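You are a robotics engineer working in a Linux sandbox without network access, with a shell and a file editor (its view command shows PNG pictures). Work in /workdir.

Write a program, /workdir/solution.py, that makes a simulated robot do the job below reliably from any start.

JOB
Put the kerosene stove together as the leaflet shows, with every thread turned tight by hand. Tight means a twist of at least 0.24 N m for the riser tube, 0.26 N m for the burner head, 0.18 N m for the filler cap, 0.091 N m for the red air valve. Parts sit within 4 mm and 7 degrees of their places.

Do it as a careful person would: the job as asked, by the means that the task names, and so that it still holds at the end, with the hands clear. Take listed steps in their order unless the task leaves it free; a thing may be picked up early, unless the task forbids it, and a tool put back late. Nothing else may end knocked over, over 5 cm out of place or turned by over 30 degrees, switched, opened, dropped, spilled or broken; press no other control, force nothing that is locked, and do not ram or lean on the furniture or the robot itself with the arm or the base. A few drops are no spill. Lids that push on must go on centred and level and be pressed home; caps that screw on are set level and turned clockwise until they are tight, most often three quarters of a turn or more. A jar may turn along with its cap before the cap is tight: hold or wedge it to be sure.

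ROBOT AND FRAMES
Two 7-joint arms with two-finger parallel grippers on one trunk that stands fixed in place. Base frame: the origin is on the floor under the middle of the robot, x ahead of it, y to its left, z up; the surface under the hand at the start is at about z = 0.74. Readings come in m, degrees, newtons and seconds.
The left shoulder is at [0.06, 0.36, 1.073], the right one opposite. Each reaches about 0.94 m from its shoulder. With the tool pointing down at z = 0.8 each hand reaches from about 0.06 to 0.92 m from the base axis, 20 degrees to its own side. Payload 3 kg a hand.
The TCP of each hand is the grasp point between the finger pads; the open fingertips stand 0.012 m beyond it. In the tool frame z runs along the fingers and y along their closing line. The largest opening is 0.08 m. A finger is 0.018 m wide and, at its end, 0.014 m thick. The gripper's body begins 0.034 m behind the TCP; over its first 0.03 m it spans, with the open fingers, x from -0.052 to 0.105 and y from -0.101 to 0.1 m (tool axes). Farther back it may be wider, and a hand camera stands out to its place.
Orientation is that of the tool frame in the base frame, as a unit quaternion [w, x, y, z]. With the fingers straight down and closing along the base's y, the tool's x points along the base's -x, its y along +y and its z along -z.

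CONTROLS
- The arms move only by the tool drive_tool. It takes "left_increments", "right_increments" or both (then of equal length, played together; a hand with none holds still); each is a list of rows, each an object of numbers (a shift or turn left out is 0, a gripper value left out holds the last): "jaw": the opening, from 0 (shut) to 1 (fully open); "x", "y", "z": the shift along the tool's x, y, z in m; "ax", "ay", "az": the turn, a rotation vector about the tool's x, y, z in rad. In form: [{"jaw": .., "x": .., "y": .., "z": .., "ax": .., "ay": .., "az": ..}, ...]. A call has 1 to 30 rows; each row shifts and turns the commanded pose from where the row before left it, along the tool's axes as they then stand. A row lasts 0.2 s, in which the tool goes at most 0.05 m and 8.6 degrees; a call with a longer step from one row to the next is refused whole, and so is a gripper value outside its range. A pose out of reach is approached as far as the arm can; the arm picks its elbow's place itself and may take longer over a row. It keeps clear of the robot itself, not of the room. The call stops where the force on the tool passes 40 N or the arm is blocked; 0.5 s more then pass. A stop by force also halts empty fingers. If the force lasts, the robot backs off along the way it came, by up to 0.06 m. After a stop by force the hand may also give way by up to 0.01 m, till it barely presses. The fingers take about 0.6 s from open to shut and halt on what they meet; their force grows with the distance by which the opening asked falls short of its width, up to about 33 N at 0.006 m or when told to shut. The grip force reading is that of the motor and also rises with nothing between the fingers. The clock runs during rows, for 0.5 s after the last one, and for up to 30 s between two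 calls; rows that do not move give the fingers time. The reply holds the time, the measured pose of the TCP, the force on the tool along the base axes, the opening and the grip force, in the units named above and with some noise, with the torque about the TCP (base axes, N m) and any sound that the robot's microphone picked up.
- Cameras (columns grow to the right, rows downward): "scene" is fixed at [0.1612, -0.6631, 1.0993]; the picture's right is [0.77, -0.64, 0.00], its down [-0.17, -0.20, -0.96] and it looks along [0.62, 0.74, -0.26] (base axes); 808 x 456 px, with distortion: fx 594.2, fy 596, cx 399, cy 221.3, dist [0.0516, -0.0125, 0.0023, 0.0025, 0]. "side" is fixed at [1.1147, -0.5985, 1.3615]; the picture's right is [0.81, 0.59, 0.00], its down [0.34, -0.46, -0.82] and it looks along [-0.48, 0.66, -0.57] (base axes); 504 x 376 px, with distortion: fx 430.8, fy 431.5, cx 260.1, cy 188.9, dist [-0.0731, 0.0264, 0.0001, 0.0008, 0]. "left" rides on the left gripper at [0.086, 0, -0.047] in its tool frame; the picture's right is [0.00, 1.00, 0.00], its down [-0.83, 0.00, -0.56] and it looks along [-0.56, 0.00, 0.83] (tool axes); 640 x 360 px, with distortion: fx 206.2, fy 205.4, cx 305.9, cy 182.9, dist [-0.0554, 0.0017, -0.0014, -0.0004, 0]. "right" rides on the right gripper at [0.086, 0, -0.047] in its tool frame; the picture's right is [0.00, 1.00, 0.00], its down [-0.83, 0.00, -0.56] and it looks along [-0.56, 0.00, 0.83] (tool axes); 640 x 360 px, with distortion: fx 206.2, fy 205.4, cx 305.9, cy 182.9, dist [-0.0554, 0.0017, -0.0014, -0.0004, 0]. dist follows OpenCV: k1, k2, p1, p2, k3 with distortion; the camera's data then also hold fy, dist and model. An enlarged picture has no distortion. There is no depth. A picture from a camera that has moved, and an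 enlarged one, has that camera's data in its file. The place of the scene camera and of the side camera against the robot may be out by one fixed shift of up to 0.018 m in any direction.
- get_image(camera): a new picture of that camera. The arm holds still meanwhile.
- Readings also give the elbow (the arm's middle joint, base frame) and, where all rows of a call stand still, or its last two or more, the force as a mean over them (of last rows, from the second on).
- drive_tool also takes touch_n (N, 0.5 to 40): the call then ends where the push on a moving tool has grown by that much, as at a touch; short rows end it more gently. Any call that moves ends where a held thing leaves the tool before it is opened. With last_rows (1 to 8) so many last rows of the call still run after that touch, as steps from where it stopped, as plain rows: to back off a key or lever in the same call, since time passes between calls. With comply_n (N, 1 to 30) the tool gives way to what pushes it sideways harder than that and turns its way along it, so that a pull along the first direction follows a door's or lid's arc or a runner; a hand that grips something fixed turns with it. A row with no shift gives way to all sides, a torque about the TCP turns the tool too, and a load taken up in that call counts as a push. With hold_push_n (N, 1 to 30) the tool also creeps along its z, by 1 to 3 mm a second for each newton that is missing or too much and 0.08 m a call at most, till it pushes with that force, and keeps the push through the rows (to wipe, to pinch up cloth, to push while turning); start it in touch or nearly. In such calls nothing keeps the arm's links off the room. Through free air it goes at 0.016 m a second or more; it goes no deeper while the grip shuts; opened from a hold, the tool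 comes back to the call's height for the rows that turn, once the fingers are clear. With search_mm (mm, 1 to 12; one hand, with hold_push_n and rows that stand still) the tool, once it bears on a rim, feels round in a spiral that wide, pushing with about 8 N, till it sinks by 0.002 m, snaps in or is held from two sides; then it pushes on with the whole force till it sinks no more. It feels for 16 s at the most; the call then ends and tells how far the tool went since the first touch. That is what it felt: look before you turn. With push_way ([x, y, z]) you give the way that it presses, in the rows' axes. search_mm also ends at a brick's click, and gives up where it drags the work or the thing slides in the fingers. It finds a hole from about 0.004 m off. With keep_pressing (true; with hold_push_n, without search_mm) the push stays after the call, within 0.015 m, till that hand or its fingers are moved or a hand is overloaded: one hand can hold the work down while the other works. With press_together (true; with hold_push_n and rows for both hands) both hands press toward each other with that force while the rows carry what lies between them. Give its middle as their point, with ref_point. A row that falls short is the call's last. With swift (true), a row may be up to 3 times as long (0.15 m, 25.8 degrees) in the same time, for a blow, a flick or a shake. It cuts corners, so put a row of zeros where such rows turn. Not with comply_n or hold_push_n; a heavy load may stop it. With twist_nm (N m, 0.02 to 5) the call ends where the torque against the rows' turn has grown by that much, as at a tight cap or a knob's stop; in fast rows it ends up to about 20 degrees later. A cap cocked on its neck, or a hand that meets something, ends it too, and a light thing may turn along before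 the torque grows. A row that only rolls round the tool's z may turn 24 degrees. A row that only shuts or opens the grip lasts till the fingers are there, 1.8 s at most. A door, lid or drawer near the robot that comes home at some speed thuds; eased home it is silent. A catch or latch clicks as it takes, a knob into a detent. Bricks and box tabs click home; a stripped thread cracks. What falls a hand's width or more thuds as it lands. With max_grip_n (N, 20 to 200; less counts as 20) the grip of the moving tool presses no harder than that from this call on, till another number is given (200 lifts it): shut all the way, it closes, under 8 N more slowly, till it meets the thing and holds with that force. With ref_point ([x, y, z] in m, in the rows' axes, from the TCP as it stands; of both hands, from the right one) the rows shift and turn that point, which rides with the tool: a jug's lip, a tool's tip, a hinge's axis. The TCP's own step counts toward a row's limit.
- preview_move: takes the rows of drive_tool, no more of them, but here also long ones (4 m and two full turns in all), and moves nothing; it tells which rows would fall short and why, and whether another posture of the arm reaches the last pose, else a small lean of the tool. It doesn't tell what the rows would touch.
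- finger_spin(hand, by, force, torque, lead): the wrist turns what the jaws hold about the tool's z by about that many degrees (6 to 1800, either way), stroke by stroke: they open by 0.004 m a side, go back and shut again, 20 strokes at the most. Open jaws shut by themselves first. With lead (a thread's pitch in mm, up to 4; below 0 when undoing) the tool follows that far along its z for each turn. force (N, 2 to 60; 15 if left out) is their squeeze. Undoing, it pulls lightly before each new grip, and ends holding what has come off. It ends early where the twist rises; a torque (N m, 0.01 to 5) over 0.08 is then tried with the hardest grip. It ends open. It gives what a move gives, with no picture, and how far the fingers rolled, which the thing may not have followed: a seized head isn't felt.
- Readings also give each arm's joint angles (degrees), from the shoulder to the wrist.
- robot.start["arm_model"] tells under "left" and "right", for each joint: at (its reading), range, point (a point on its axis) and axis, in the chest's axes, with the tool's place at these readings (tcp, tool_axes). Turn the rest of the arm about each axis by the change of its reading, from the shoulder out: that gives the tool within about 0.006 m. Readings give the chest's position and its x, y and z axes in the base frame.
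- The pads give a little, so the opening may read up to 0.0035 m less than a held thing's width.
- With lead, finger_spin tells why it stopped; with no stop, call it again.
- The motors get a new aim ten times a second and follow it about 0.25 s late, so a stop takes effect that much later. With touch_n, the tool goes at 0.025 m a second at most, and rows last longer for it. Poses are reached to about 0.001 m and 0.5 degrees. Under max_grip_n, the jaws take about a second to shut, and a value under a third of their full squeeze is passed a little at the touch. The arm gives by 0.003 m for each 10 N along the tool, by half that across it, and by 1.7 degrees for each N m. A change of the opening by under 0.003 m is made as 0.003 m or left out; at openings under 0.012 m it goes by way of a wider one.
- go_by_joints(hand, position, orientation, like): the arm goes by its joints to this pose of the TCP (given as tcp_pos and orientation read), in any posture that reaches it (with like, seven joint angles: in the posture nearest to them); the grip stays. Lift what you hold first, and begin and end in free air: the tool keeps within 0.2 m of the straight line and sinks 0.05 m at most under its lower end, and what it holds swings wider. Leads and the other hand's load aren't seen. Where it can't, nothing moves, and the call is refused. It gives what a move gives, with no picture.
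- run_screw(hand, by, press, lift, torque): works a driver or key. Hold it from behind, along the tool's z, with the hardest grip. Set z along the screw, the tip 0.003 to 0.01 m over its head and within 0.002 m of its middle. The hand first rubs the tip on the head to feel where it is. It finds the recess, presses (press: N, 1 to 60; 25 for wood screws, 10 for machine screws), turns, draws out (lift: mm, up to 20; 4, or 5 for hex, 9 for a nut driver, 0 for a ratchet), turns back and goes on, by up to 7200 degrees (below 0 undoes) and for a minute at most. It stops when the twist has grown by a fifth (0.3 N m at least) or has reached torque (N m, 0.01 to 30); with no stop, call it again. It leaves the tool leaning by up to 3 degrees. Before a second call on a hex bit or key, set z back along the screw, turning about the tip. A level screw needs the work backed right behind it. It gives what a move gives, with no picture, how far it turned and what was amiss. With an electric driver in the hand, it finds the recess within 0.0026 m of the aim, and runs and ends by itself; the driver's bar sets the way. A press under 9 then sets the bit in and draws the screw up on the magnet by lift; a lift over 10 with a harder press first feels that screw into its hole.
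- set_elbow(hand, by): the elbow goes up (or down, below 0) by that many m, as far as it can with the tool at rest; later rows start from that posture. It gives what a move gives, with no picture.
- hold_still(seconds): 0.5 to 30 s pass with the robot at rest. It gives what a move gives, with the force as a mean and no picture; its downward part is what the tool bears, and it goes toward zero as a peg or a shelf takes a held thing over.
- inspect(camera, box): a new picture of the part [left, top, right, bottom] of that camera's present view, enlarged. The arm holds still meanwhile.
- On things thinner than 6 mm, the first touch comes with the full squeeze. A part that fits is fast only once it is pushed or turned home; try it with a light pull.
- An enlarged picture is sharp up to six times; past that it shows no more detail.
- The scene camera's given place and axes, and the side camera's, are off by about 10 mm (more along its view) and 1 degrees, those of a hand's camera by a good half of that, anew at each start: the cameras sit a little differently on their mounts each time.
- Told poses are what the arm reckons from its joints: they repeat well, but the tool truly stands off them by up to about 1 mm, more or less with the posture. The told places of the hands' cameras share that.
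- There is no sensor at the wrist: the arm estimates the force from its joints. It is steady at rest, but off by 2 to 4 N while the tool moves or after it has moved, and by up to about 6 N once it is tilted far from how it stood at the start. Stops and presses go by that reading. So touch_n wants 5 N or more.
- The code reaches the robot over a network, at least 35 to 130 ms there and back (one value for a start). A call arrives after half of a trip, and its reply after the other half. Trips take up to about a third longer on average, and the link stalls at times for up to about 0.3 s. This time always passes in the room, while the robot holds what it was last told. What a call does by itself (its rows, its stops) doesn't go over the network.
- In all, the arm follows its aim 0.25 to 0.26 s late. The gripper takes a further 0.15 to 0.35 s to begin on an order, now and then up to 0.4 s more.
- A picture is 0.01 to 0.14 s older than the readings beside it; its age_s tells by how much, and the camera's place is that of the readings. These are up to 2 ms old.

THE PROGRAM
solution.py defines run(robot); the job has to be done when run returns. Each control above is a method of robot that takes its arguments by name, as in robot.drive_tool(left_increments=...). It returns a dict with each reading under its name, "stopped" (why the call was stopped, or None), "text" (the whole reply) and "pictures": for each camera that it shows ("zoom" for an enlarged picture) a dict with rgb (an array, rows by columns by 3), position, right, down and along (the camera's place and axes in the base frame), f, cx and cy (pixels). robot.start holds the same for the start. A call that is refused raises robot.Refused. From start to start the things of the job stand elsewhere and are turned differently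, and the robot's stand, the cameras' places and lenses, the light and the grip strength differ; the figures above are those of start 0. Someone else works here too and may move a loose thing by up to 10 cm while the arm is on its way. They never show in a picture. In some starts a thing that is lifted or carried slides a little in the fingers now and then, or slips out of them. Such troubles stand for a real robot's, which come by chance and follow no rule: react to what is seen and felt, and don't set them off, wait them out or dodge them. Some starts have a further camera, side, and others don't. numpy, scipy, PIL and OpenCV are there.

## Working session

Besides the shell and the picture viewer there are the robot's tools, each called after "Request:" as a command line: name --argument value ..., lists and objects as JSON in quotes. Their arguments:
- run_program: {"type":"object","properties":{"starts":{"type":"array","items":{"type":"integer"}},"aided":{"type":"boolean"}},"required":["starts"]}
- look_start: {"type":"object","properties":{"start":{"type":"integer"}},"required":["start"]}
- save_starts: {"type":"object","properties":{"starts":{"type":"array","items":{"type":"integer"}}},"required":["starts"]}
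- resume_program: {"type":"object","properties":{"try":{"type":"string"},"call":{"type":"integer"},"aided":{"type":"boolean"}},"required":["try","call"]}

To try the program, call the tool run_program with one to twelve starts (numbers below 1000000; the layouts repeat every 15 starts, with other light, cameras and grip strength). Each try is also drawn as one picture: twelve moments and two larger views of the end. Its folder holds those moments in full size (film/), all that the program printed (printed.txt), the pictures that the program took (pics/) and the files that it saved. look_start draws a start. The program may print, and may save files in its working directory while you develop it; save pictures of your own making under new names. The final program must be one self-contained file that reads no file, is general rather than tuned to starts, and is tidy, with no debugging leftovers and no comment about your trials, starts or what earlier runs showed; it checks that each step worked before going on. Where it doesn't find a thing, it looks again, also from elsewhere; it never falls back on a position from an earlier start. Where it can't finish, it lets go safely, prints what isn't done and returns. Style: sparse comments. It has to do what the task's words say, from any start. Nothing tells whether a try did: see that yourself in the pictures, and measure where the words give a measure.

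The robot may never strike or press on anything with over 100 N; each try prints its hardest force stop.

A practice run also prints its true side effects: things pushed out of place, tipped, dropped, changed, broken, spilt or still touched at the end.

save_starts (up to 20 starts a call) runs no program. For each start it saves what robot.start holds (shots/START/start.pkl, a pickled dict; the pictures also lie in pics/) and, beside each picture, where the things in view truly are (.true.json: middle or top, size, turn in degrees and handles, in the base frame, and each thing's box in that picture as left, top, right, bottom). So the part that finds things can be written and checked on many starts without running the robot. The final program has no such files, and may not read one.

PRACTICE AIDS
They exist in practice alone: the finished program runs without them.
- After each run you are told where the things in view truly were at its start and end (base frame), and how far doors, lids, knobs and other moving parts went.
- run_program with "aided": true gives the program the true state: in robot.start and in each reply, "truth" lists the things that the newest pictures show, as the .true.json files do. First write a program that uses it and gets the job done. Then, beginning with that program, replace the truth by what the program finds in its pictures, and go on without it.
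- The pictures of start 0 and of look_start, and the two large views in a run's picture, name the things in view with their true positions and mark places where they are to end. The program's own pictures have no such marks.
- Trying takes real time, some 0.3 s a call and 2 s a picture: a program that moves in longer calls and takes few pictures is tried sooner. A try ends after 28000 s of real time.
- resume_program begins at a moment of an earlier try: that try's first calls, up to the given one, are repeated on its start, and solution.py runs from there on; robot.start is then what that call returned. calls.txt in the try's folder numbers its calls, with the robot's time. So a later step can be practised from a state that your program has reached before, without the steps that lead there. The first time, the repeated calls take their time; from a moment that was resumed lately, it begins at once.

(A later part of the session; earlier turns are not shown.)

```bash
cd /workdir && cat src/i_cell.py
```

```text
# ---------------------------------------------------------------- looking, taking and carrying

LOOKOUTS = [  # hand, place of the tool, yaw and pitch in degrees
    ('left', (0.70, 0.40, 1.09), 0, -10), ('left', (0.68, 0.13, 1.09), 0, -10),
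    ('right', (0.68, -0.13, 1.09), 0, -10), ('right', (0.70, -0.40, 1.09), 0, -10),
    ('right', (0.80, -0.28, 1.06), 90, -10), ('right', (0.74, -0.06, 1.07), 180, -20), ('right', (0.58, -0.25, 1.0), 0, -10),
    ('right', (0.72, -0.55, 1.04), 0, 0), ('right', (0.72, -0.05, 1.06), 60, 0),
    ('left', (0.80, 0.28, 1.06), -90, -10), ('left', (0.74, 0.06, 1.07), 180, -20), ('left', (0.58, 0.25, 1.0), 0, -10),
    ('left', (0.72, 0.58, 1.04), 0, 0), ('left', (0.72, 0.05, 1.06), -60, 0),
]


class Cell:
    """Both arms and the table. One arm works at a time, the other one waits beside the robot."""

    def __init__(self, robot):
        self.world = World()
        readings = dict(robot.start)
        self.arms = {side: Arm(robot, readings, side) for side in ('left', 'right')}
        self.out = set(self.arms.values())
        self.arm = self.arms['left']
        self.unseen = set()  # things that were looked for from everywhere in vain
        self.held = None  # the thing in the working hand
        self.grasp, self.grip, self.width = None, EYE, 0.0  # the planned grasp, the thing's pose in the tool, the opening

    def use(self, arm):
        for other in self.out - {arm}:
            self.arm = other
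            self.park()
        self.arm = arm
        self.out.add(arm)

    def park(self):
        goal = pose([0.36, 0.55 * np.sign(self.arm.chain.shoulder[1]), 1.08], aimed(0))
        self.travel(self.arm.chain.solve([goal])[0][0])
        self.out.discard(self.arm)

    def travel(self, q):
        arm = self.arm
        load = apply(self.grip, self.held.model.cloud) if self.held else np.zeros((1, 3))
        for stop in route(arm, q, Relief(self.world.cloud(self.held)), load):
            end = arm.chain.forward(stop[None])[0][0]
            if end[2, 3] < arm.T[2, 3] - 0.015:
                self.sink(end)
            start = arm.q
            count = int(np.ceil(np.abs((stop - start) * [1, 1, 1, 1, 1, 1, 0.25]).max() / (40 * DEG) - 0.005))
            postures = np.linspace(start, stop, count + 1)[1:]
            for posture, T in zip(postures, arm.chain.forward(postures)[0]):
                if self.held:
                    self.check(arm.trace(posture))
                    dbg('traced', (arm.q - posture) / DEG, (arm.T - T)[:3, 3] / MM)  #D
                if not self.held or np.abs(arm.q - posture).max() > 3 * DEG or norm((arm.T - T)[:3, 3]) > 4 * MM:
                    self.check(arm.go(T, posture))

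    def sink(self, goal):
        """Goes down slowly enough to stop at a touch."""
        stopped = self.arm.move(goal, 0.01, touch_n=12)
        if stopped and 'force' in stopped:
            self.arm.move(shifted(self.arm.T, EZ * 0.04), 0.01)
            self.check(stopped)
        self.check(None)

    def reach(self, goal, near):
        """Travels to the pose or, at the end of the arm's reach, nearly there; in a posture like `near`."""
        inward = unit((self.arm.chain.shoulder - goal[:3, 3]) * [1, 1, 0])
        q, ok = self.arm.chain.follow(np.array([shifted(goal, inward * d * MM) for d in (0, 4, 8, 15)]), np.tile(near, (4, 1)))
        if not ok.any():
            raise Mishap('a pose is out of reach')
        self.travel(q[ok.argmax()])

    def loosened(self):
        return self.held and self.arm.opening < self.width - min(4 * MM, self.width / 2)

    def check(self, stopped):
        thing = self.held
        if self.loosened():
            self.arm.drive(pause(4))
            self.width = self.arm.opening
            dbg('slipped', thing.name, self.width / MM)  #D
            if self.width > 1.2 * MM:
                raise Slip(f'the {thing.name} has turned in the fingers')
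            self.held, thing.dropped = None, True
            self.world.forget(thing)
            raise Slip(f'the {thing.name} slipped out of the fingers')
        if stopped:
            raise Bump(f'the arm was stopped: {stopped}')

    def move(self, goal, length=0.03, **options):
        self.check(self.arm.move(goal, length, **options))

    def picture(self, points=None, margin=0.0):
        self.arm.rest()
        view = self.arm.picture(points, margin)
        self.check(None)
        if self.held:
            self.held.T = view.tool @ self.grip
        return view

    def portrait(self, thing, margin=6 * MM):
        return self.picture(apply(thing.T, thing.model.corners), margin)

    def glance(self):
        """Takes a whole picture, forgets what is no longer where it was and names what is new."""
        world, view = self.world, self.picture()
        if world.leaflet.T is None or len(world.leaflet_views) < 4:
            world.find_leaflet(view)
        table = 1 - grown(view.likeness('table') < 0.3, 1)
        for thing in world.known(self.held, world.leaflet, *world.legs):
            if not thing.base and norm(thing.middle - view.eye) < 0.42 and not thing.missed_at(thing.middle):
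                points = sample(view, thing.model, thing.T, 100)[0]
                seen = view.inside(view.project(points)) & ~hidden(points, view.eye, world.solids(thing) + view.blinds)
                bare = 0.75 if thing.model.radius < 0.05 else 0.25
                if seen.sum() > max(0.5 * len(seen), 10) and lookup(view, table, points[seen]).mean() > bare:
                    dbg('gone', thing.name, view=(view, [(thing.model, thing.T)], []))  #D
                    world.refute(thing)
        self.find_legs()
        tried = []
        while world.doubtful() and len(tried) < 25:
            blob = next((b for b in world.blobs(view) if all(norm(b.mean(0) - p) > 6 * MM for p in tried)), None)
            if blob is None:
                break
            tried.append(blob.mean(0))
            thing = world.learn(self.picture(blob, 0.015 + 0.15 * norm(np.ptp(blob, axis=0))), blob)
            dbg('blob', blob.mean(0)[:2] / MM, len(blob), thing and (thing.name, round(thing.certainty, 2), thing.middle / MM, round(np.arccos(thing.T[2, 2]) / DEG)))  #D
            if thing in world.legs:  # the blob may be only a piece of it
                self.measure(thing, self.portrait(thing, 0.06))
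            elif thing and thing.T[2, 2] < -0.9:
                self.measure(thing, self.portrait(thing, 0.015))
        return view

    def find_legs(self):
        """Looks for missing legs in their holes in the block."""
        world = self.world
        for leg, slot in zip(world.legs, SLOTS):
            if leg.local is None and world.block.T is not None and self.arm.sees(world.block.middle):
                leg.base, leg.local = world.block, slot
                if not self.measure(leg, self.portrait(leg, 0.02), 0.35):
                    world.forget(leg)

    def tour(self, lookouts):
        """Takes a hand to one lookout after another, as long as it is asked to."""
        for side, place, yaw, pitch in lookouts:
            arm = self.arms[side]
            q, ok = arm.chain.solve([pose(place, aimed(yaw * DEG, pitch * DEG))])
            if ok[0] and (arm is self.arm or not self.held):
                self.use(arm)
                self.travel(q[0])
                if not self.held and arm.opening < 0.07:
                    arm.jaw(FULL_OPENING)
                yield self.glance()

    def nearest_lookouts(self):
        return sorted(LOOKOUTS, key=lambda lookout: lookout[0] != self.arm.side)

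    def survey(self, wanted, at_least=0):
        """Looks at the table from one place after another until all is found. Only the wanted things have to be."""
        found = lambda: all(t.T is not None for t in wanted) and self.unseen.issuperset(self.world.missing())
        if not at_least and found():
            return
        for k, _ in enumerate(self.tour(LOOKOUTS if at_least else self.nearest_lookouts()), 1):
            if k >= at_least and found():
                return
        for thing in self.world.missing():
            if thing not in (*self.unseen, *self.world.things[:3]) and not self.held:
                self.hunt(thing)
        self.unseen = set(self.world.missing())
        for thing in wanted:
            if thing.T is None:
                raise Mishap(f'the {thing.name} is not to be seen')

    def hunt(self, part):
        """Looks for a part that may lean or lie on something: by the stove, by the block and at what is unexplained."""
        world, part.dropped = self.world, True
        for whole in self.tour(self.nearest_lookouts()):
            places = [np.concatenate([apply(t.T, t.model.corners) for t in world.group(big)])
                      for big in (world.tank, world.block) if big.T is not None]
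            places += [b for b in world.blobs(whole) if any(norm(b.mean(0) - a.chain.shoulder) < 1 for a in self.arms.values())][:3]
            for points in places:
                if part.T is None and self.arm.sees(points.mean(0)):
                    view = self.picture(points, 0.01 + 0.6 * part.model.radius)
                    T, edges = world.explore(view, part, tumbled(view, part.model, points[:, 2].max()), view.size / 2)
                    if edges > 0.33:
                        part.T = T
                        with contextlib.suppress(Mishap):
                            self.look_at(apply(T, part.model.corners), part)
                        if not self.measure(part, self.portrait(part, 0.015), 0.33):
                            world.forget(part)
                        break
            if part.T is not None:
                return

    def look_at(self, points, *skip):
        """Takes an empty hand to where its camera has a clear view of the points."""
        relief, others = Relief(self.world.cloud()), self.world.solids(*skip)
        tools = np.array([pose(points.mean(0) + EZ * height - bearing(a) * back, aimed(a))
                          for height, back in ((0.09, 0), (0.14, 0), (0.21, 0), (0.16, 0.17)) for a in TURNS])
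        costs = [3 * hidden(points, apply(T, MOUNT[:3, 3]), others).mean() + 5 * np.abs(T[:3, 3] - points.mean(0)).sum() for T in tools]
        costs += np.where(relief.hand_gap(tools, FULL_OPENING, 3) > 0, 0, np.inf) + 0.5 * (tools[:, :3, 0] @ self.arm.T[:3, 0] > 0.7)
        options = []
        for arm in self.arms.values():
            q, ok = arm.chain.solve(tools)
            total = np.where(ok & (relief.forearm_gap(arm.chain.forearm(q)) > 0), costs + arm.chain.strain(q), np.inf)
            options.append(Transfer(total.min() + 0.3 * (arm is not self.arm), arm, pick=q[total.argmin()]))
        best = cheapest(options)
        if not best:
            raise Mishap('there is no place to look from')
        self.use(best.arm)
        self.travel(best.pick)
        self.arm.jaw(FULL_OPENING)

    def measure(self, thing, view, least=0.22):
        """Fits a thing that stands by itself to a close picture. False if it is not there."""
        others, model = self.world.solids(thing), thing.model
        tilt = 0.02 if thing in (self.world.tank, *self.world.legs) else 0.004 if thing.upright else 0.015
        guesses = [turned(thing.T, EZ * a * DEG, thing.middle) for a in ((0, -3, 3) if model.folds or not thing.upright else (0,))]
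        guesses = leaning(thing.T) if thing.base is self.world.block else thing.rolled(guesses)
        slack = [6 * MM, 6 * MM, 1 * MM, tilt, tilt, 0.1]
        T, edges = locate([view], model, guesses, [7 * MM, 7 * MM, 0], slack, others)
        fits = [(T, edges)]
        if thing.dropped and not thing.base:
            fits.append(self.world.explore(view, thing, [thing.T], [0.012 / view.pixel_size(thing.middle)] * 2))
        if (thing.dropped or not thing.upright) and not thing.base and thing.lookalikes():
            fits.append(locate([view], model, thing.lookalikes(), [0.012, 0.012, 0], slack, others))
        evidence = [edges * np.sqrt(len(outline(view, model, T, others)[0])) for T, edges in fits]
        len(fits) > 1 and dbg('rivals', [round(e, 2) for _, e in fits], np.array(evidence))  #D
        T, edges = fits[np.argmax(np.r_[1.12 * evidence[0], evidence[1:]])]
        colours = colour_fit(view, model, T, others)[1]
        dbg('measure', thing.name, round(edges, 2), round(colours, 2), (apply(T, model.centre) - thing.middle) / MM, T[:3, 3] / MM, view=(view, [(model, T)], others))  #D
        if edges < least or colours < (0.3 if edges < 0.55 else 0.15):
            return False
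        thing.T = spun_like(T, thing.T) if not model.folds or model is VALVE and abs(T[2, 2]) < 0.5 else T
        thing.certainty = max(thing.certainty, edges + 0.5 * colours + 0.6)
        return True

    def look_again(self, thing):
        if not self.measure(thing, self.portrait(thing, 10 * MM + 0.4 * thing.model.radius * thing.dropped)):
            base = thing.base
            self.world.refute(thing)
            self.world.forget(base or thing)
            raise Mishap(f'the {thing.name} is not where it should be')

    def take(self, thing, transfer):
        """Looks at the thing from close by and grips it."""
        arm, grasp, world = transfer.arm, transfer.grasp, self.world
        dbg('take', thing.name, arm.side, round(transfer.cost, 2), 'pitch', round(grasp.pitch / DEG), grasp.G[:3, 3] / MM, 'lean', round(np.arccos(-(transfer.source @ grasp.G)[2, 2]) / DEG), round(np.arccos(-(transfer.goal @ grasp.G)[2, 2]) / DEG), 'goal', transfer.goal[:3, 3] / MM, round(np.arccos(transfer.goal[2, 2]) / DEG))  #D
        self.use(arm)
        self.unseen.discard(thing)
        thing.T = transfer.source
        goal = thing.T @ grasp.G
        self.reach(shifted(goal, backing(goal) * STAND_OFF), transfer.pick)
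        arm.jaw(ajar(grasp.width))
        before = {t: t.middle for t in world.known()}
        self.glance()
        if any(t.T is None or norm(t.middle - p) > 0.012 for t, p in before.items()):
            raise Mishap('something on the table has moved')
        self.look_again(thing)
        if norm(thing.middle - before[thing]) > 0.02 or angle_between(thing.T[:3, 2], transfer.source[:3, 2]) > 20 * DEG:
            raise Mishap(f'the {thing.name} lies otherwise than it seemed to')
        goal = thing.T @ grasp.G
        thing.failures[arm.side, grasp.kind] += 1
        self.close_on(thing, grasp, shifted(goal, EZ * max(-over_table(goal, arm.opening), 0)))
        thing.failures[arm.side, grasp.kind] -= 1
        thing.attach(None)
        self.held, self.grasp, self.width = thing, grasp, arm.opening
        self.grip = inv(arm.T) @ thing.T
        self.grip = shifted(self.grip, -EY * (self.grip @ grasp.G @ lift(PAD_MIDDLE))[1, 3])

    def close_on(self, thing, grasp, goal):
        arm, near = self.arm, shifted(goal, backing(goal) * 0.028)
        self.move(near, 0.02)
        arm.settle(near, 0.8 * MM)
        arm.move(goal, 4 * MM, touch_n=7)
        dbg('at grasp', (arm.T - goal)[:3, 3] / MM, arm.read('ft_force'))  #D
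        if norm((arm.T - goal)[:3, 3]) > 3 * MM:
            arm.move(shifted(goal, backing(goal) * STAND_OFF))
            raise Mishap(f'the fingers met something beside the {thing.name}')
        arm.settle(goal, 0.6 * MM)
        if thing.model is VALVE and over_table(goal, arm.opening) < 4 * MM:
            self.feel_table()
        arm.jaw(0)
        dbg('gripped', round(arm.opening / MM, 1), round(grasp.width / MM, 1), arm.read('grip_force'), arm.read('ft_force'))  #D
        if not -4 * MM < arm.opening - grasp.width < 2.5 * MM:
            self.let_go(grasp.width)
            raise Mishap(f'the grip on the {thing.name} failed')

    def feel_table(self):
        """Brings the fingertips down to just over the table."""
        arm = self.arm
        arm.move(shifted(arm.T, -EZ * (over_table(arm.T, arm.opening) + 4.5 * MM)), 0.5 * MM, touch_n=5)
        arm.drive(pause(2))
        dbg('table', round(over_table(arm.T, arm.opening) / MM + 1, 1), arm.read('ft_force'))  #D

    def withdraw(self, way):
        """Draws the held thing away from where it stood; lets go of it if it is caught there."""
        arm = self.arm
        self.move(shifted(arm.T, unit(way) * 2 * MM))
        stopped = arm.move(shifted(arm.T, way), 5 * MM, touch_n=11)
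        self.check(None)
        if stopped and 'force' in stopped:
            thing = self.held
            arm.move(shifted(arm.T, -way), 2 * MM, touch_n=11)
            self.let_go(self.grasp.width)
            self.world.forget(thing)
            raise Mishap(f'the {thing.name} is caught')

    def pick_up(self, thing, transfer):
        """Takes a part and lifts it the freest way."""
        in_block = thing.base is self.world.block
        self.take(thing, transfer)
        if in_block:  # a leaning leg would jam and take the block along
            self.move(turned(self.arm.T, swing(thing.T[:3, 2], EZ), apply(thing.T, 0.01 * EZ)), 5 * MM)
        ways = [EZ] + [unit(EZ + bearing(a) * out) for out in (0.5, 1) for a in TURNS[::3]] * thing.dropped
        tree, points = cKDTree(self.world.cloud(thing)), apply(thing.T, thing.model.cloud)
        room = lambda way: sum(min(tree.query(points + way * d)[0].min(), 8 * MM) for d in (0.01, 0.02, 0.03, 0.04))
        self.withdraw(0.04 * max(ways, key=room))

    def let_go(self, width, way=None):
        arm = self.arm
        if self.held:
            self.held.T, self.held = arm.T @ self.grip, None
        arm.jaw(min(width + 4 * MM, FULL_OPENING))
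        arm.jaw(ajar(width))
        arm.move(shifted(arm.T, (backing(arm.T) if way is None else way) * STAND_OFF), 0.015)

    def measure_grip(self):
        """Fits the held thing to a picture: it may have slid in the fingers."""
        thing, model = self.held, self.held.model
        thing.T = self.arm.T @ self.grip
        views = [self.portrait(thing, 8 * MM)]
        if model is LEG:
            views.append(self.picture(apply(thing.T, [0 * EZ, 0.02 * EZ]), 0.015))
        others, tool = self.world.solids(thing), views[0].tool
        slack, pads = [2 * MM, 0.5 * MM, 2 * MM, 0.01, 0.03, 0.01], apply(tool, EZ * PAD_MIDDLE)
        if model is VALVE:  # too small to tell its distance by its size
            T, edges = locate(views, model, thing.rolled([thing.T]), [3 * MM, 0, 0], [*slack[:2], 0.06 * MM, *slack[3:]], others, tool[:3, :3])
        else:
            T, edges = locate(views, model, [thing.T], [2 * MM, 0, 2 * MM], slack, others, tool[:3, :3])
        swung = [turned(thing.T, tool[:3, 1] * a, pads) for a in np.arange(-8, 9) * min(4 * DEG, 2.5 * MM / model.radius)]
        far, far_edges = locate(views, model, thing.rolled(swung), [9 * MM, 0, 9 * MM], slack, others, tool[:3, :3])
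        near_edges = edges  #D
        if far_edges > edges + 0.06:
            T, edges = far, far_edges
        if edges < 0.3:
            view = self.picture([pads], norm(apply(thing.T, model.corners) - pads).max())
            swung = [turned(thing.T, tool[:3, 1] * a, pads) for a in np.arange(-120, 121, 3) * DEG]
            far, far_edges = explore(view, model, swung, [0.012 / view.pixel_size(pads)] * 2, others)
            dbg('swung?', round(edges, 2), round(far_edges, 2), view=(view, [(model, far)], others))  #D
            T, edges = (far, far_edges) if far_edges > max(edges + 0.1, 0.35) else (T, edges)
        T = spun_like(T, thing.T) if model is VALVE else T
        grip = inv(tool) @ T
        dbg('in hand', thing.name, round(near_edges, 2), round(far_edges, 2), (grip - self.grip)[:3, 3] / MM, rotvec(grip[:3, :3] @ self.grip[:3, :3].T) / DEG, view=(views[0], [(model, T)], others))  #D
        if edges < 0.2:
            raise Mishap(f'the {thing.name} is not to be made out in the hand')
        thing.T, self.grip = T, grip

    def set_down(self, goal, near):
        """Carries the held thing to a pose on the table and leaves it there."""
        arm, thing = self.arm, self.held
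        self.reach(shifted(goal @ inv(self.grip), EZ * 0.03), near)
        with contextlib.suppress(Mishap):
            self.measure_grip()
        self.check(None)
        goal = goal @ inv(self.grip)
        lowest = min(apply(goal @ self.grip, thing.model.cloud)[:, 2].min() - TABLE, over_table(goal, ajar(self.width)))
        self.move(shifted(goal, EZ * (5 * MM - lowest)), 0.01)
        arm.move(shifted(goal, EZ * (-1.5 * MM - lowest)), 1.5 * MM, touch_n=5)
        dbg('set down', round((arm.T - goal)[2, 3] / MM + lowest / MM, 1), arm.read('ft_force'))  #D
        self.let_go(self.grasp.width)
        rest = min(thing.rests, key=lambda T: abs(np.arccos(T[2, 2]) - np.arccos(thing.T[2, 2])))
        up = unit(thing.T[2, :3] * [1, 1, 0] if abs(rest[2, 2]) < 0.99 else EX) * norm(rest[2, :2]) + EZ * rest[2, 2]
        T = turned(thing.T, swing(thing.T[:3, :3] @ up, EZ), thing.T[:3, 3])
        thing.T = pose([*T[:2, 3], TABLE + rest[2, 3]], T[:3, :3])
        self.look_again(thing)

    def onto(self, seat):
        """The tool's pose that takes the held part onto the seat with the least turn."""
        part = self.held
        R = rot(swing(part.T[:3, 2], seat[:3, 2])) @ part.T[:3, :3]
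        if part is self.world.ring:
            R = R @ rot(EZ * wrap(heading(R.T @ seat[:3, 0]), 2 * np.pi / 3))
        return pose(seat[:3, 3], R) @ inv(self.grip)

    def insert(self, step, goal, retried=False):
        """Puts the held part on its seat, or on the start of its thread. False if it doesn't go there."""
        arm, axis, foot = self.arm, (goal @ self.grip)[:3, 2], self.grip[:3, 3]
        way, half = (-axis @ goal[:3, :3]).tolist(), (step.depth - step.travel) / 2
        short = lambda: apply(arm.T - goal, foot) @ axis
        above = shifted(goal, axis * (2 * half + 3 * MM))
        self.move(above, 0.01, about=foot)
        arm.settle(above, 0.25 * MM, foot)
        dbg('above', apply(arm.T - above, foot) / MM, arm.read('ft_force'))  #D
        if step.part is self.world.valve:  # a push would tip it out of the grip on its wings
            arm.move(shifted(goal, axis * MM), 0.5 * MM, touch_n=5, wait=2)
            dbg('inserted', round(short() / MM, 1), apply(arm.T - goal, foot) / MM, arm.read('ft_force'))  #D
            return self.loosened() or short() < (3.2 if retried else 1.9) * MM
        arm.move(shifted(goal, -axis * 6 * MM), 1.2 * MM, touch_n=7)
        arm.drive(pause(3))
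        dbg('inserted', round(short() / MM, 1), apply(arm.T - goal, foot) / MM, arm.read('ft_force'))  #D
        if short() > (5 if step.part is self.world.strainer else 2.5) * MM and not self.loosened():
            arm.drive(pause(2), hold_push_n=10, search_mm=3, push_way=way)
            dbg('searched', round(short() / MM, 1), apply(arm.T - goal, foot) / MM, arm.read('ft_force'), arm.readings['text'].split('clock')[0])  #D
        if 2 * MM < short() < half and not step.travel and step.part is not self.world.strainer:
            arm.drive(pause(6), hold_push_n=20, push_way=way)
            arm.drive(pause(2), hold_push_n=3, push_way=way)
            dbg('pressed', round(short() / MM, 1), arm.read('ft_force'))  #D
        return self.loosened() or -3.5 * MM < short() < half

    def drag(self, thing, transfer):
        """Moves the tank or the block just over the table's top."""
        arm, clearance = transfer.arm, (3 if thing is self.world.tank else 1) * MM
        self.take(thing, transfer)
        try:
            for up in [shifted(arm.T, EZ * (clearance + thing.sunk))] * 3:
                self.move(up, 2 * MM, wait=2)
            dbg('lifted', (arm.T - up)[2, 3] / MM, arm.read('ft_force'))  #D
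            goal = transfer.goal @ inv(self.grip)
            self.move(shifted(goal, EZ * clearance), 5 * MM, turn=2 * DEG, touch_n=18)
            dbg('dragged', (arm.T - goal)[:3, 3] / MM, arm.read('ft_force'))  #D
        finally:
            if self.held:
                arm.move(shifted(arm.T, -EZ * (clearance + 3 * MM)), 1.5 * MM, touch_n=12)
                self.let_go(transfer.grasp.width)
                thing.T = levelled(thing.T)
        self.look_again(thing)
```

```bash
cd /workdir && cat src/j_order.py
```

```text
# ---------------------------------------------------------------- making room

# seat: the part's pose on the tank; depth: how far it goes on or in; travel: how much of that a thread takes;
# twist: the torque that the thread has to stand: more than counts as tight, less than turns the tank along
Step = collections.namedtuple('Step', 'part seat depth travel twist', defaults=[0.0, 0.0])
NOWHERE = np.zeros((0, 3))


def leaflet_steps(w):
    return [
        Step(w.strainer, NECK @ lift(-14 * MM), 14 * MM),
        Step(w.filler_cap, NECK @ lift(-11.2 * MM), 20 * MM, 4.6 * MM, 0.26),
        Step(w.valve, NECK @ lift(12.8 * MM), 8 * MM, 2.8 * MM, 0.2),
        Step(w.plunger, PUMP @ lift(-32 * MM), 32 * MM),
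        Step(w.riser, BOSS, 11 * MM, 4.9 * MM, 0.28),
        Step(w.cup, BOSS @ lift(26.2 * MM), 15 * MM),
        Step(w.burner, BOSS @ lift(29.1 * MM), 12 * MM, 3.8 * MM, 0.3),
        Step(w.inner_cap, BOSS @ lift(79.1 * MM), 10 * MM),
        Step(w.outer_cap, BOSS @ lift(73.1 * MM), 21 * MM),
        Step(w.guard, BOSS @ lift(62.1 * MM), 38 * MM),
        *(Step(leg, socket @ lift(-28 * MM), 28 * MM) for leg, socket in zip(w.legs, SOCKETS)),
        Step(w.ring, lift(201.5 * MM), 9 * MM),
    ]


def levelled(T):
    return pose([*T[:2, 3], TABLE]) @ spin(heading(T[:3, 0]))


class Workshop(Cell):
    """Brings parts within reach, and moves aside what is in the hand's way."""

    def __init__(self, robot):
        super().__init__(robot)
        self.steps = {step.part: step for step in leaflet_steps(self.world)}
        self.block_home = None
        self.fetched = collections.Counter()  # how often each part was to be fetched from behind the tank
        self.pushes = []  # where a part lay, and the way in which it was pushed

    def seat(self, step):
        if self.world.tank.T is None:
            raise Mishap('the tank has moved')
        return self.world.tank.T @ step.seat

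    def seat_site(self, step, relief):
        seat = self.seat(step) @ lift(step.travel)
        return Site([seat @ spin(a) for a in TURNS[::8 if step.part is self.world.ring else 1]], relief, seat[:3, 2], lean=95 * DEG)

    def foreseen(self, part, *skip):
        """The relief as it will be when the part's turn comes."""
        earlier = list(itertools.takewhile(lambda t: t is not part, self.steps))
        stove = [apply(self.seat(self.steps[t]), t.model.cloud) for t in earlier]
        return Relief(np.concatenate([self.world.cloud(part, *earlier, *skip), *stove]))

    def pick(self, part, relief, goal=None, aside=np.zeros(3)):
        return cheapest(transfers(self.arms.values(), part, Site(spun(part, aside), relief), goal))

    def shut_in(self, part, *ignored):
        """Whether the stove will keep the hands from the part, should either stand a little off its measured place."""
        relief = self.foreseen(part, *ignored)
        asides = [np.zeros(3)] if part.base else [bearing(a * DEG) * 0.012 for a in (0, 120, 240)]
        return not all(self.pick(part, relief, aside=aside) for aside in asides)

    def spots(self, thing, room, count=12):
        """Free places on the table, the handiest first."""
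        world, radius = self.world, thing.model.radius
        cloud = np.r_[world.cloud(thing), room[room[:, 2] < TABLE + 2 * radius + 0.03], self.block_way()]
        points = grid([0.2, 0.6, 0], 0.015) + [0.72, 0, TABLE]
        gap, tall_gap = (cKDTree(c[:, :2]).query(points[:, :2])[0] for c in (cloud, cloud[cloud[:, 2] > TABLE + 0.05]))
        inset = world.inset(points) - radius
        far = np.sort([np.maximum(norm(points[:, :2] - a.chain.shoulder[:2]) - 0.73, 0) for a in self.arms.values()], 0)
        cost = (3 * np.maximum(0.05 + radius - gap, 0) + 1.5 * np.maximum(0.14 - tall_gap, 0) + 3 * np.maximum(0.05 - inset, 0)
                + 3 * far[0] + 0.25 * np.minimum(far[1], 0.15) + 0.15 * norm(points - thing.middle))
        cost[(gap < radius + 0.012) | (inset < 0.015)] = np.inf
        for _ in range(count):
            if np.isfinite(cost.min()):
                yield points[cost.argmin()]
                cost[norm(points - points[cost.argmin()]) < 0.06] = np.inf

    def relay(self, part, room=NOWHERE):
        """Puts the part elsewhere on the table, as well placed for its step as can be."""
        arms, now, later = self.arms.values(), Relief(self.world.cloud(part)), self.foreseen(part)
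        source, seat = Site(spun(part), now), self.seat_site(self.steps[part], later)
        options = []
        for spot, rest in itertools.product(self.spots(part, room), part.rests):
            tipping = part.model.tipping if rest[2, 2] > 0.99 else 45 * DEG
            if rest[2, 2] < min(part.T[2, 2], 0) - 0.3 or tipping < 5 * DEG:
                continue
            onward = np.array([t.cost for t in transfers(arms, part, Site(resting(part, rest, spot), later), seat)])
            alike = len(onward) if rest[2, 2] > 0.99 and not part.model.folds else 2
            onward = np.minimum(onward.reshape(-1, alike).min(1).repeat(alike), 12 - 2 * rest[2, 2])
            tilts = [t for t in np.array([0, 10, -10, 20, -20]) * DEG
                     if not t or abs(t) < tipping / 2 and abs(rest[2, 2] - part.T[2, 2]) > 0.2]
            goal = Site([T for t in tilts for T in resting(part, rest, spot, t)], now,
                        costs=np.concatenate([onward + 3 * abs(t) for t in tilts]))
            options.append(cheapest(transfers(arms, part, source, goal)))
            if sum(bool(o) and o.cost < 9 for o in options) >= 3:
                break
        transfer = cheapest(options)
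        if not transfer:
            raise Cornered(f'there is no place to put the {part.name}')
        self.pick_up(part, transfer)
        self.set_down(transfer.goal, transfer.place)

    def put_away(self):
        """Lays what the hand holds on the table."""
        part, grasp = self.held, self.grasp._replace(G=inv(self.grip))
        relief, spots = Relief(self.world.cloud(part)), list(self.spots(part, NOWHERE, 6))
        for drop, tilt in itertools.product(np.array([0, 5, 15, 30]) * MM, np.array([0, 10, -10, 20, -20, 35, -35]) * DEG):
            rests = [r for r in part.rests if r[2, 2] < 0.99 or part.model.tipping > max(2 * abs(tilt), 5 * DEG)]
            poses = [T for spot in spots for rest in rests for T in resting(part, rest, spot + EZ * drop, tilt)]
            if poses:
                costs, q = Site(poses, relief, costs=np.array([1 - T[2, 2] for T in poses])).rate(self.arm, [grasp])
                if np.isfinite(costs.min()):
                    return self.set_down(poses[costs.argmin()], q[0, costs.argmin()])
        raise Mishap(f'there is no place to put the {part.name}')

    def make_way(self, part, room=NOWHERE, depth=0, plan=None):
        """Moves aside whatever keeps the hands from the part, and keeps it out of `room` too.
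        `plan`: finds the transfer to make way for, given the obstacles; by default the part's being taken."""
        world, plan = self.world, plan or (lambda cloud: self.pick(part, Relief(cloud)))
        if plan(world.cloud(part)):
            return
        small = sorted((t for t in world.known(part) if t in self.steps and not t.base), key=lambda t: -norm(t.middle - part.middle))
        big = [world.block] + [world.tank] * (not world.guard.fitted)
        blockers = [t for t in big + small if t in world.known(part, part.base) and norm(t.middle - part.middle) < 0.45]
        pick = lambda ignored: plan(world.cloud(part, *world.group(*ignored)))
        transfer = depth < 2 and pick(blockers)
        if not transfer:
            raise Cornered(f'the {part.name} cannot be reached')
        for thing in list(blockers):
            harder = pick([t for t in blockers if t is not thing])
            if harder:
                transfer = harder
                blockers.remove(thing)
        dbg('make way', part.name, [t.name for t in blockers])  #D
        room = np.r_[room, room_for(transfer)]
        for thing in reversed(blockers):
            if thing in big:
                self.shift(thing, room, part)
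            else:
                self.make_way(thing, room, depth + 1)
                self.relay(thing, room)

    def plan_push(self, part):
        """How shut fingers best push the part into the open; the source and the goal are the tool's poses."""
        world, model, cloud = self.world, part.model, self.world.cloud(part)
        relief, whole = Relief(cloud), Relief(world.cloud())
        tree, tall = cKDTree(cloud), cKDTree(cloud[cloud[:, 2] > TABLE + 0.05, :2])
        outline, pushes = cKDTree(apply(part.T, model.cloud) * [1, 1, 0]), []
        in_vain = [way for place, way in self.pushes if norm(place - part.middle) < 0.012]
        for point, way in itertools.product(underside(outline.data), map(bearing, TURNS)):
            if outline.query(point - 0.02 * way)[0] > 0.015 and all(way @ other < 0.6 for other in in_vain):
                poses = pushed(part, point, 0.06 * way)
                end = apply(poses[-1], sparse(model))
                if world.inset(end).min() > 0.02 and not scrapes(tree, poses, model):
                    far = min(norm(end[:, :2] - a.chain.shoulder[:2]).mean() for a in self.arms.values())
                    pushes.append((2 * max(far - 0.75, 0) - np.minimum(tall.query(end[:, :2])[0], 0.13).mean(), point, way))
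        hands = np.array([pose(R=aimed(a, pitch * DEG)) for a in TURNS for pitch in (0, 25, -25, -40, -50)])
        hands = shifted(hands, (MM - part.sunk - over_table(hands, 0))[:, None] * EZ - hands[:, :3, 2] * [8 * MM, 8 * MM, 0])
        for _, point, way in sorted(pushes, key=lambda p: p[0]):
            tools = shifted(hands, point - 0.026 * way)
            for ahead, heights in ((0, whole), (0.025, relief), (0.05, relief), (0.075, relief)):
                tools = tools[heights.hand_gap(shifted(tools, ahead * way), 0) > 0] if len(tools) else tools
            options = []
            for arm in self.arms.values() if len(tools) else ():
                costs, q = Site(tools, whole, costs=1 + tools[:, 2, 2]).rate(arm, [FIST])
                ends = shifted(tools, 0.075 * way)
                costs = np.where(arm.chain.follow(ends, q[0], 8)[1], costs[0], np.inf)
                options += [Transfer(*option) for option in zip(costs, [arm] * len(ends), [FIST] * len(ends), tools, ends, q[0])]
            if cheapest(options):
                return cheapest(options)
        return None

    def push(self, plan):
        dbg('nudge', plan.arm.side, plan.source[:3, 3] / MM, plan.goal[:3, 3] / MM, round(np.arccos(-plan.source[2, 2]) / DEG))  #D
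        arm, back = plan.arm, backing(plan.source)
        self.use(arm)
        arm.jaw(0)
        self.reach(shifted(plan.source, back * STAND_OFF), plan.pick)
        if not arm.move(plan.source, 5 * MM, touch_n=7):
            arm.move(plan.goal, 4 * MM, touch_n=8)
            arm.move(shifted(arm.T, 0.15 * (plan.source - arm.T)[:3, 3]), 4 * MM)
        arm.move(shifted(arm.T, back * STAND_OFF), 0.01)

    def sweeps(self, part, cloud):
        """The ways to sweep the part nearer, as transfers of a leg; of the one in the hand, if there is one."""
        relief, whole, tree = Relief(cloud), Relief(np.r_[cloud, apply(part.T, part.model.cloud)]), cKDTree(cloud)
        far = lambda point: max(min(norm(point[:2] - a.chain.shoulder[:2]) for a in self.arms.values()), 0.8)
        ways, merits, out = [], [], []
        for way in strokes_past(part):
            gain = far(part.middle) - far(apply(way[-1] @ inv(way[0]), part.middle))
            if gain > 0.02 and relief.gaps(way, LEG.cloud, [0]).min() > 0 and not scrapes(tree, way @ inv(way[0]) @ part.T, part.model):
                ways.append(way)
                merits.append(50 * gain + 25 * (part.middle - way[0, :3, 3]) @ way[0, :3, 2])
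        if not ways:
            return []
        sites = [Site([way[k] for way in ways], heights) for k, heights in ((0, whole), (4, relief), (8, relief))]
        some = [self.grasp._replace(G=inv(self.grip))] if self.held else [
            g for g in shortlist(self.world.legs[0], sites[0]) if not g.kind[0] and 25 * DEG < g.pitch < 55 * DEG and abs(g.G[0, 3]) < 6 * MM]
        for arm in [self.arm] if self.held else self.arms.values():
            costs, q = map(np.array, zip(*(site.rate(arm, some) for site in sites)))
            costs = np.where(np.abs(np.diff(q, axis=0)).max((0, 3)) < 60 * DEG, costs.max(0), np.inf) - merits
            out += [Transfer(costs[g, k] + some[g].cost, arm, some[g], ways[k][0], ways[k][-1], q[0, g, k], q[-1, g, k])
                    for g, k in np.argwhere(np.isfinite(costs))]
        return out

    def pick_rake(self, leg, sweeps):
        """The cheapest way to take the leg for one of the sweeps."""
        poses = np.array(spun(leg))
        in_line = np.abs(poses[:, :3, 0] @ self.world.block.T[:3, 0]) > 0.98  # the legs would hide one another
        site, options = Site(poses, Relief(self.world.cloud(leg)), costs=2.0 * in_line), []
        for sweep in sweeps:
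            (costs,), (q,) = site.rate(sweep.arm, [sweep.grasp])
            k = costs.argmin()
            options.append(Transfer(sweep.cost + costs[k], sweep.arm, sweep.grasp, site.poses[k], sweep.source, q[k], sweep.pick))
        return cheapest(options)

    def rake(self, part):
        """Draws a part that lies beyond reach nearer with one of the legs."""
        world, patch = self.world, round_patch(0.1) + part.middle
        legs = [leg for leg in world.legs if leg.base is world.block]
        if legs:
            self.make_way(part, patch, plan=lambda cloud: cheapest(self.sweeps(part, cloud)))
            for last in (False, True):
                sweeps = self.sweeps(part, world.cloud(part))
                picks = {leg: self.pick_rake(leg, sweeps) or NO_TRANSFER for leg in legs}
                leg = min(legs, key=lambda leg: picks[leg].cost)
                if picks[leg] is not NO_TRANSFER:
                    return self.sweep(part, leg, picks[leg])
                if sweeps and not last:
                    self.shift(world.block, np.r_[patch, room_for(cheapest(sweeps))], part, toward=cheapest(sweeps).arm)
        raise Mishap(f'the {part.name} cannot be reached')

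    def sweep(self, part, leg, pick):
        """Takes the leg out of the block, sweeps the part nearer with it and stands it in its hole again."""
        arm, world = pick.arm, self.world
        self.pick_up(leg, pick)
        self.measure_grip()
        hole, over_hole = pose([*leg.T[:2, 3], TABLE + SLOTS[0][2, 3]]), arm.q
        plan = cheapest(self.sweeps(part, world.cloud(part, leg)))
        if plan:
            dbg('sweep', part.name, part.middle / MM, arm.side, round(plan.cost, 1), plan.source[:3, 3] / MM, plan.goal[:3, 3] / MM, round(heading(-plan.source[:3, 2]) / DEG), round(heading(-plan.goal[:3, 2]) / DEG))  #D
            self.reach(shifted(plan.source @ inv(self.grip), EZ * 0.04), plan.pick)
            self.measure_grip()
            foot, (start, end) = self.grip[:3, 3], [plan.source, plan.goal] @ inv(self.grip)
            self.move(start, 5 * MM, touch_n=8)
            dbg('rake down', apply(arm.T - start, foot) / MM, arm.read('ft_force'))  #D
            arm.move(end, 4 * MM, about=foot, touch_n=8)
            dbg('swept', apply(arm.T - end, foot) / MM, arm.read('ft_force'))  #D
            part.T = arm.T @ inv(start) @ part.T
            self.move(between(arm.T, start, 10)[1], 4 * MM)
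            self.move(shifted(arm.T, EZ * 0.04), 0.01)
        self.travel(over_hole)
        self.measure_grip()
        if not self.insert(Step(leg, hole, HOLE_DEPTH), self.onto(hole)):
            self.withdraw(0.04 * EZ)
            raise Mishap(f'{leg.name} does not go back into the block')
        self.let_go(pick.grasp.width, EZ)
        leg.attach(world.block)

    def nudge(self, part):
        """Moves a part that no grasp gets at into the open."""
        self.look_at(apply(part.T, part.model.corners), part)
        self.look_again(part)
        plan = self.plan_push(part)
        try:
            if plan:
                self.pushes.append((part.middle, unit((plan.goal - plan.source)[:3, 3])))
                self.push(plan)
            else:
                self.rake(part)
        finally:
            part.dropped = True
            self.world.forget(part)

    @contextlib.contextmanager
    def nudging(self, part):
        try:
            yield
        except Cornered as mishap:
            print(f'Mishap: {mishap}.')
            self.survey([part])
            self.nudge(part)

    def unfit(self, poses):
        """How far each of the tank's poses is from one in which it stands firm with its threads and sockets in reach."""
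        points = np.array([T[:3, 3] for T in (BOSS, NECK, PUMP @ lift(0.03), *SOCKETS)])
        points = points @ poses[:, :3, :3].transpose(0, 2, 1) + poses[:, None, :3, 3]
        far = np.min([norm(points[..., :2] - a.chain.shoulder[:2]) for a in self.arms.values()], 0)
        beyond = far - [0.775, 0.775, 0.81, 0.85, 0.85, 0.85]
        return np.maximum(beyond.max(1), (0.012 - self.world.inset(points[:, 3:])).max(1))

    def block_way(self, points=BLOCK.cloud):
        """What the block, or points that go with it, pass on its way home."""
        if self.block_home is None or self.world.block.T is None:
            return NOWHERE
        return underside(np.concatenate([apply(T, points) for T in between(self.world.block.T, self.block_home, 8)]))

    def shift(self, thing, room=NOWHERE, spare=None, home=None, toward=None):
        """Drags the tank or the block out of `room`, or home. Parts in its way are moved first, except the one to spare.
        `toward`: an arm that is to reach the legs."""
        self.survey([thing, self.world.block])
        world, group, start = self.world, self.world.group(thing), levelled(thing.T)
        around, reach, turns = (start, 0.3, (0, -15, 15, -35, 35)) if home is None else (home, 0.016, (0, -8, 8))
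        handle = world.handle if thing is world.tank else None
        turns = turns[:1] if handle else turns  # a turn might undo its thread
        goals = np.concatenate([shifted([around @ spin(a * DEG)] * len(shifts), shifts)
                                for shifts in [grid([0.7 * reach, reach, 0], min(reach, 0.015))] for a in turns])
        costs = norm((goals - around)[:, :3, 3]) + 0.06 * norm((goals - around)[:, :3, 0])
        if thing is world.tank:
            costs += 0.6 * np.abs(goals[:, 1, 3]) + 1.5 * np.maximum(0.15 - world.inset(goals[:, :3, 3]), 0)
            legs = apply(world.block.T if self.block_home is None else self.block_home, [T[:3, 3] for T in SLOTS])
            costs += 0.3 * (cKDTree(legs[:, :2]).query((goals @ NECK)[:, :2, 3])[0] < PALM_SWEEP + 0.015)
            costs[self.unfit(goals) > -0.01] = np.inf
            room = np.r_[room, self.block_way()]
        else:
            costs += 4 * np.maximum(0.02 - np.min([world.inset(goals @ [x, 0, 0, 1]) for x in (-0.1, 0.1)], 0), 0)
            if toward:
                costs[norm((goals @ SLOTS[0])[:, :2, 3] - toward.chain.shoulder[:2]) > 0.87] = np.inf
        body = np.concatenate([apply(start @ inv(thing.T) @ t.T, t.model.cloud) for t in group])
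        shape, tree = Relief(body), cKDTree(body)

        def hits(poses, points, berth):
            points = np.maximum(points, [-np.inf, -np.inf, TABLE + BERTHS[berth] + MM])
            return shape.gaps(start @ inv(poses), points, [berth])[0] < 0 if len(points) else np.zeros(len(poses), bool)

        def brushes(way):
            return spare is not None and spare not in group and scrapes(tree, start @ inv(way) @ spare.T, spare.model)

        loose = [t for t in world.known(spare) if t in self.steps and not t.base]
        fixed, feet = underside(world.cloud(*group, *loose, spare)), [underside(apply(t.T, t.model.cloud)) for t in loose]
        usable = np.flatnonzero(np.isfinite(costs))
        usable = usable[~hits(goals[usable], np.r_[room, fixed], 4 if home is None else 2)]
        options = []
        for k in usable[costs[usable].argsort()][:900:1 + len(usable) // 900]:
            way = between(start, goals[k], int(norm(apply(goals[k] - start, thing.model.corners)).max() / 0.01) + 1)
            if not hits(way[1:], fixed, 2).any() and not brushes(way):
                met = [t for t, foot in zip(loose, feet) if hits(way[1:], foot, 2).any() or hits(way[-1:], foot, 4).any()]
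                options.append((costs[k] + 0.2 * len(met), k, way, met))
        for _, k, way, met in sorted(options, key=lambda o: o[:2])[:120:3]:
            met += [world.cup] * (handle is world.riser and world.cup.fitted)
            relief = Relief(world.cloud(*group, *met))
            source = Site([thing.T], Relief(world.cloud(thing, handle, *met)))
            transfer = cheapest(transfers(self.arms.values(), thing, source, Site(way[-1:], relief)))
            if transfer and relief.hand_gap(way @ transfer.grasp.G, transfer.grasp.width + 2 * MM).min() > -MM:
                break
        else:
            raise Cornered(f'the {thing.name} cannot be moved aside')
        dbg('shift', thing.name, start[:2, 3] / MM, way[-1][:2, 3] / MM, round(heading((inv(start) @ way[-1])[:3, 0]) / DEG), [t.name for t in met])  #D
        swept = underside(np.concatenate([apply(T, thing.model.cloud) for T in way]))
        for part in met:
            self.make_way(part, np.r_[room, swept], 1)
            self.relay(part, np.r_[room, swept])
        if thing is world.block and self.block_home is None:
            self.block_home = start
        self.drag(thing, transfer)

    def return_block(self):
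        world, block, tank = self.world, self.world.block, self.world.tank
        if self.block_home is None:
            return
        self.survey([block, tank])
        astray = inv(self.block_home) @ block.T
        if norm(astray[:2, 3]) > 0.035 or abs(heading(astray[:3, 0])) > 20 * DEG:
            try:
                self.shift(block, home=self.block_home)
            except Cornered:
                hand = self.block_way(apply(block.grasps[0].G, np.concatenate(hand_points(FULL_OPENING))))
                if world.guard.fitted or Relief(apply(tank.T, world.stove().cloud)).gaps(EYE[None], hand, [3]) > 0:
                    raise
                self.shift(tank, hand)
                self.shift(block, home=self.block_home)

    def study_tank(self):
        tank = self.world.tank
        self.survey([tank])
        self.look_at(apply(tank.T, [T[:3, 3] for T in (NECK, PUMP, BOSS)]), tank)
        self.look_again(tank)
        T, edges = best_third(self.portrait(tank), TANK, tank.T, [2 * MM] * 3 + [0.02] * 3, self.world.solids(tank))
        dbg('study', round(edges, 2), round(heading((inv(tank.T) @ T)[:3, 0]) / DEG), T[:3, 3] / MM, round(np.arccos(T[2, 2]) / DEG, 1))  #D
        tank.T = T

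    def prepare(self):
        """While the tank is still bare: stands it within reach, and fetches the parts that the stove would shut in."""
        world = self.world
        self.study_tank()
        for _ in range(14):
            self.survey([world.tank])
            loose = [t for t in world.known() if t in self.steps]
            part = next((t for t in loose if self.fetched[t] < 3 and self.shut_in(t, world.block, *loose)), None)
            if self.unfit(world.tank.T[None])[0] > 0 or not world.tank.T[2, 2] > np.cos(2.5 * DEG):
                self.shift(world.tank)
            elif part:
                self.fetched[part] += 1
                with self.nudging(part):
                    self.make_way(part)
                    self.relay(part)
                self.return_block()
            else:
                return
```

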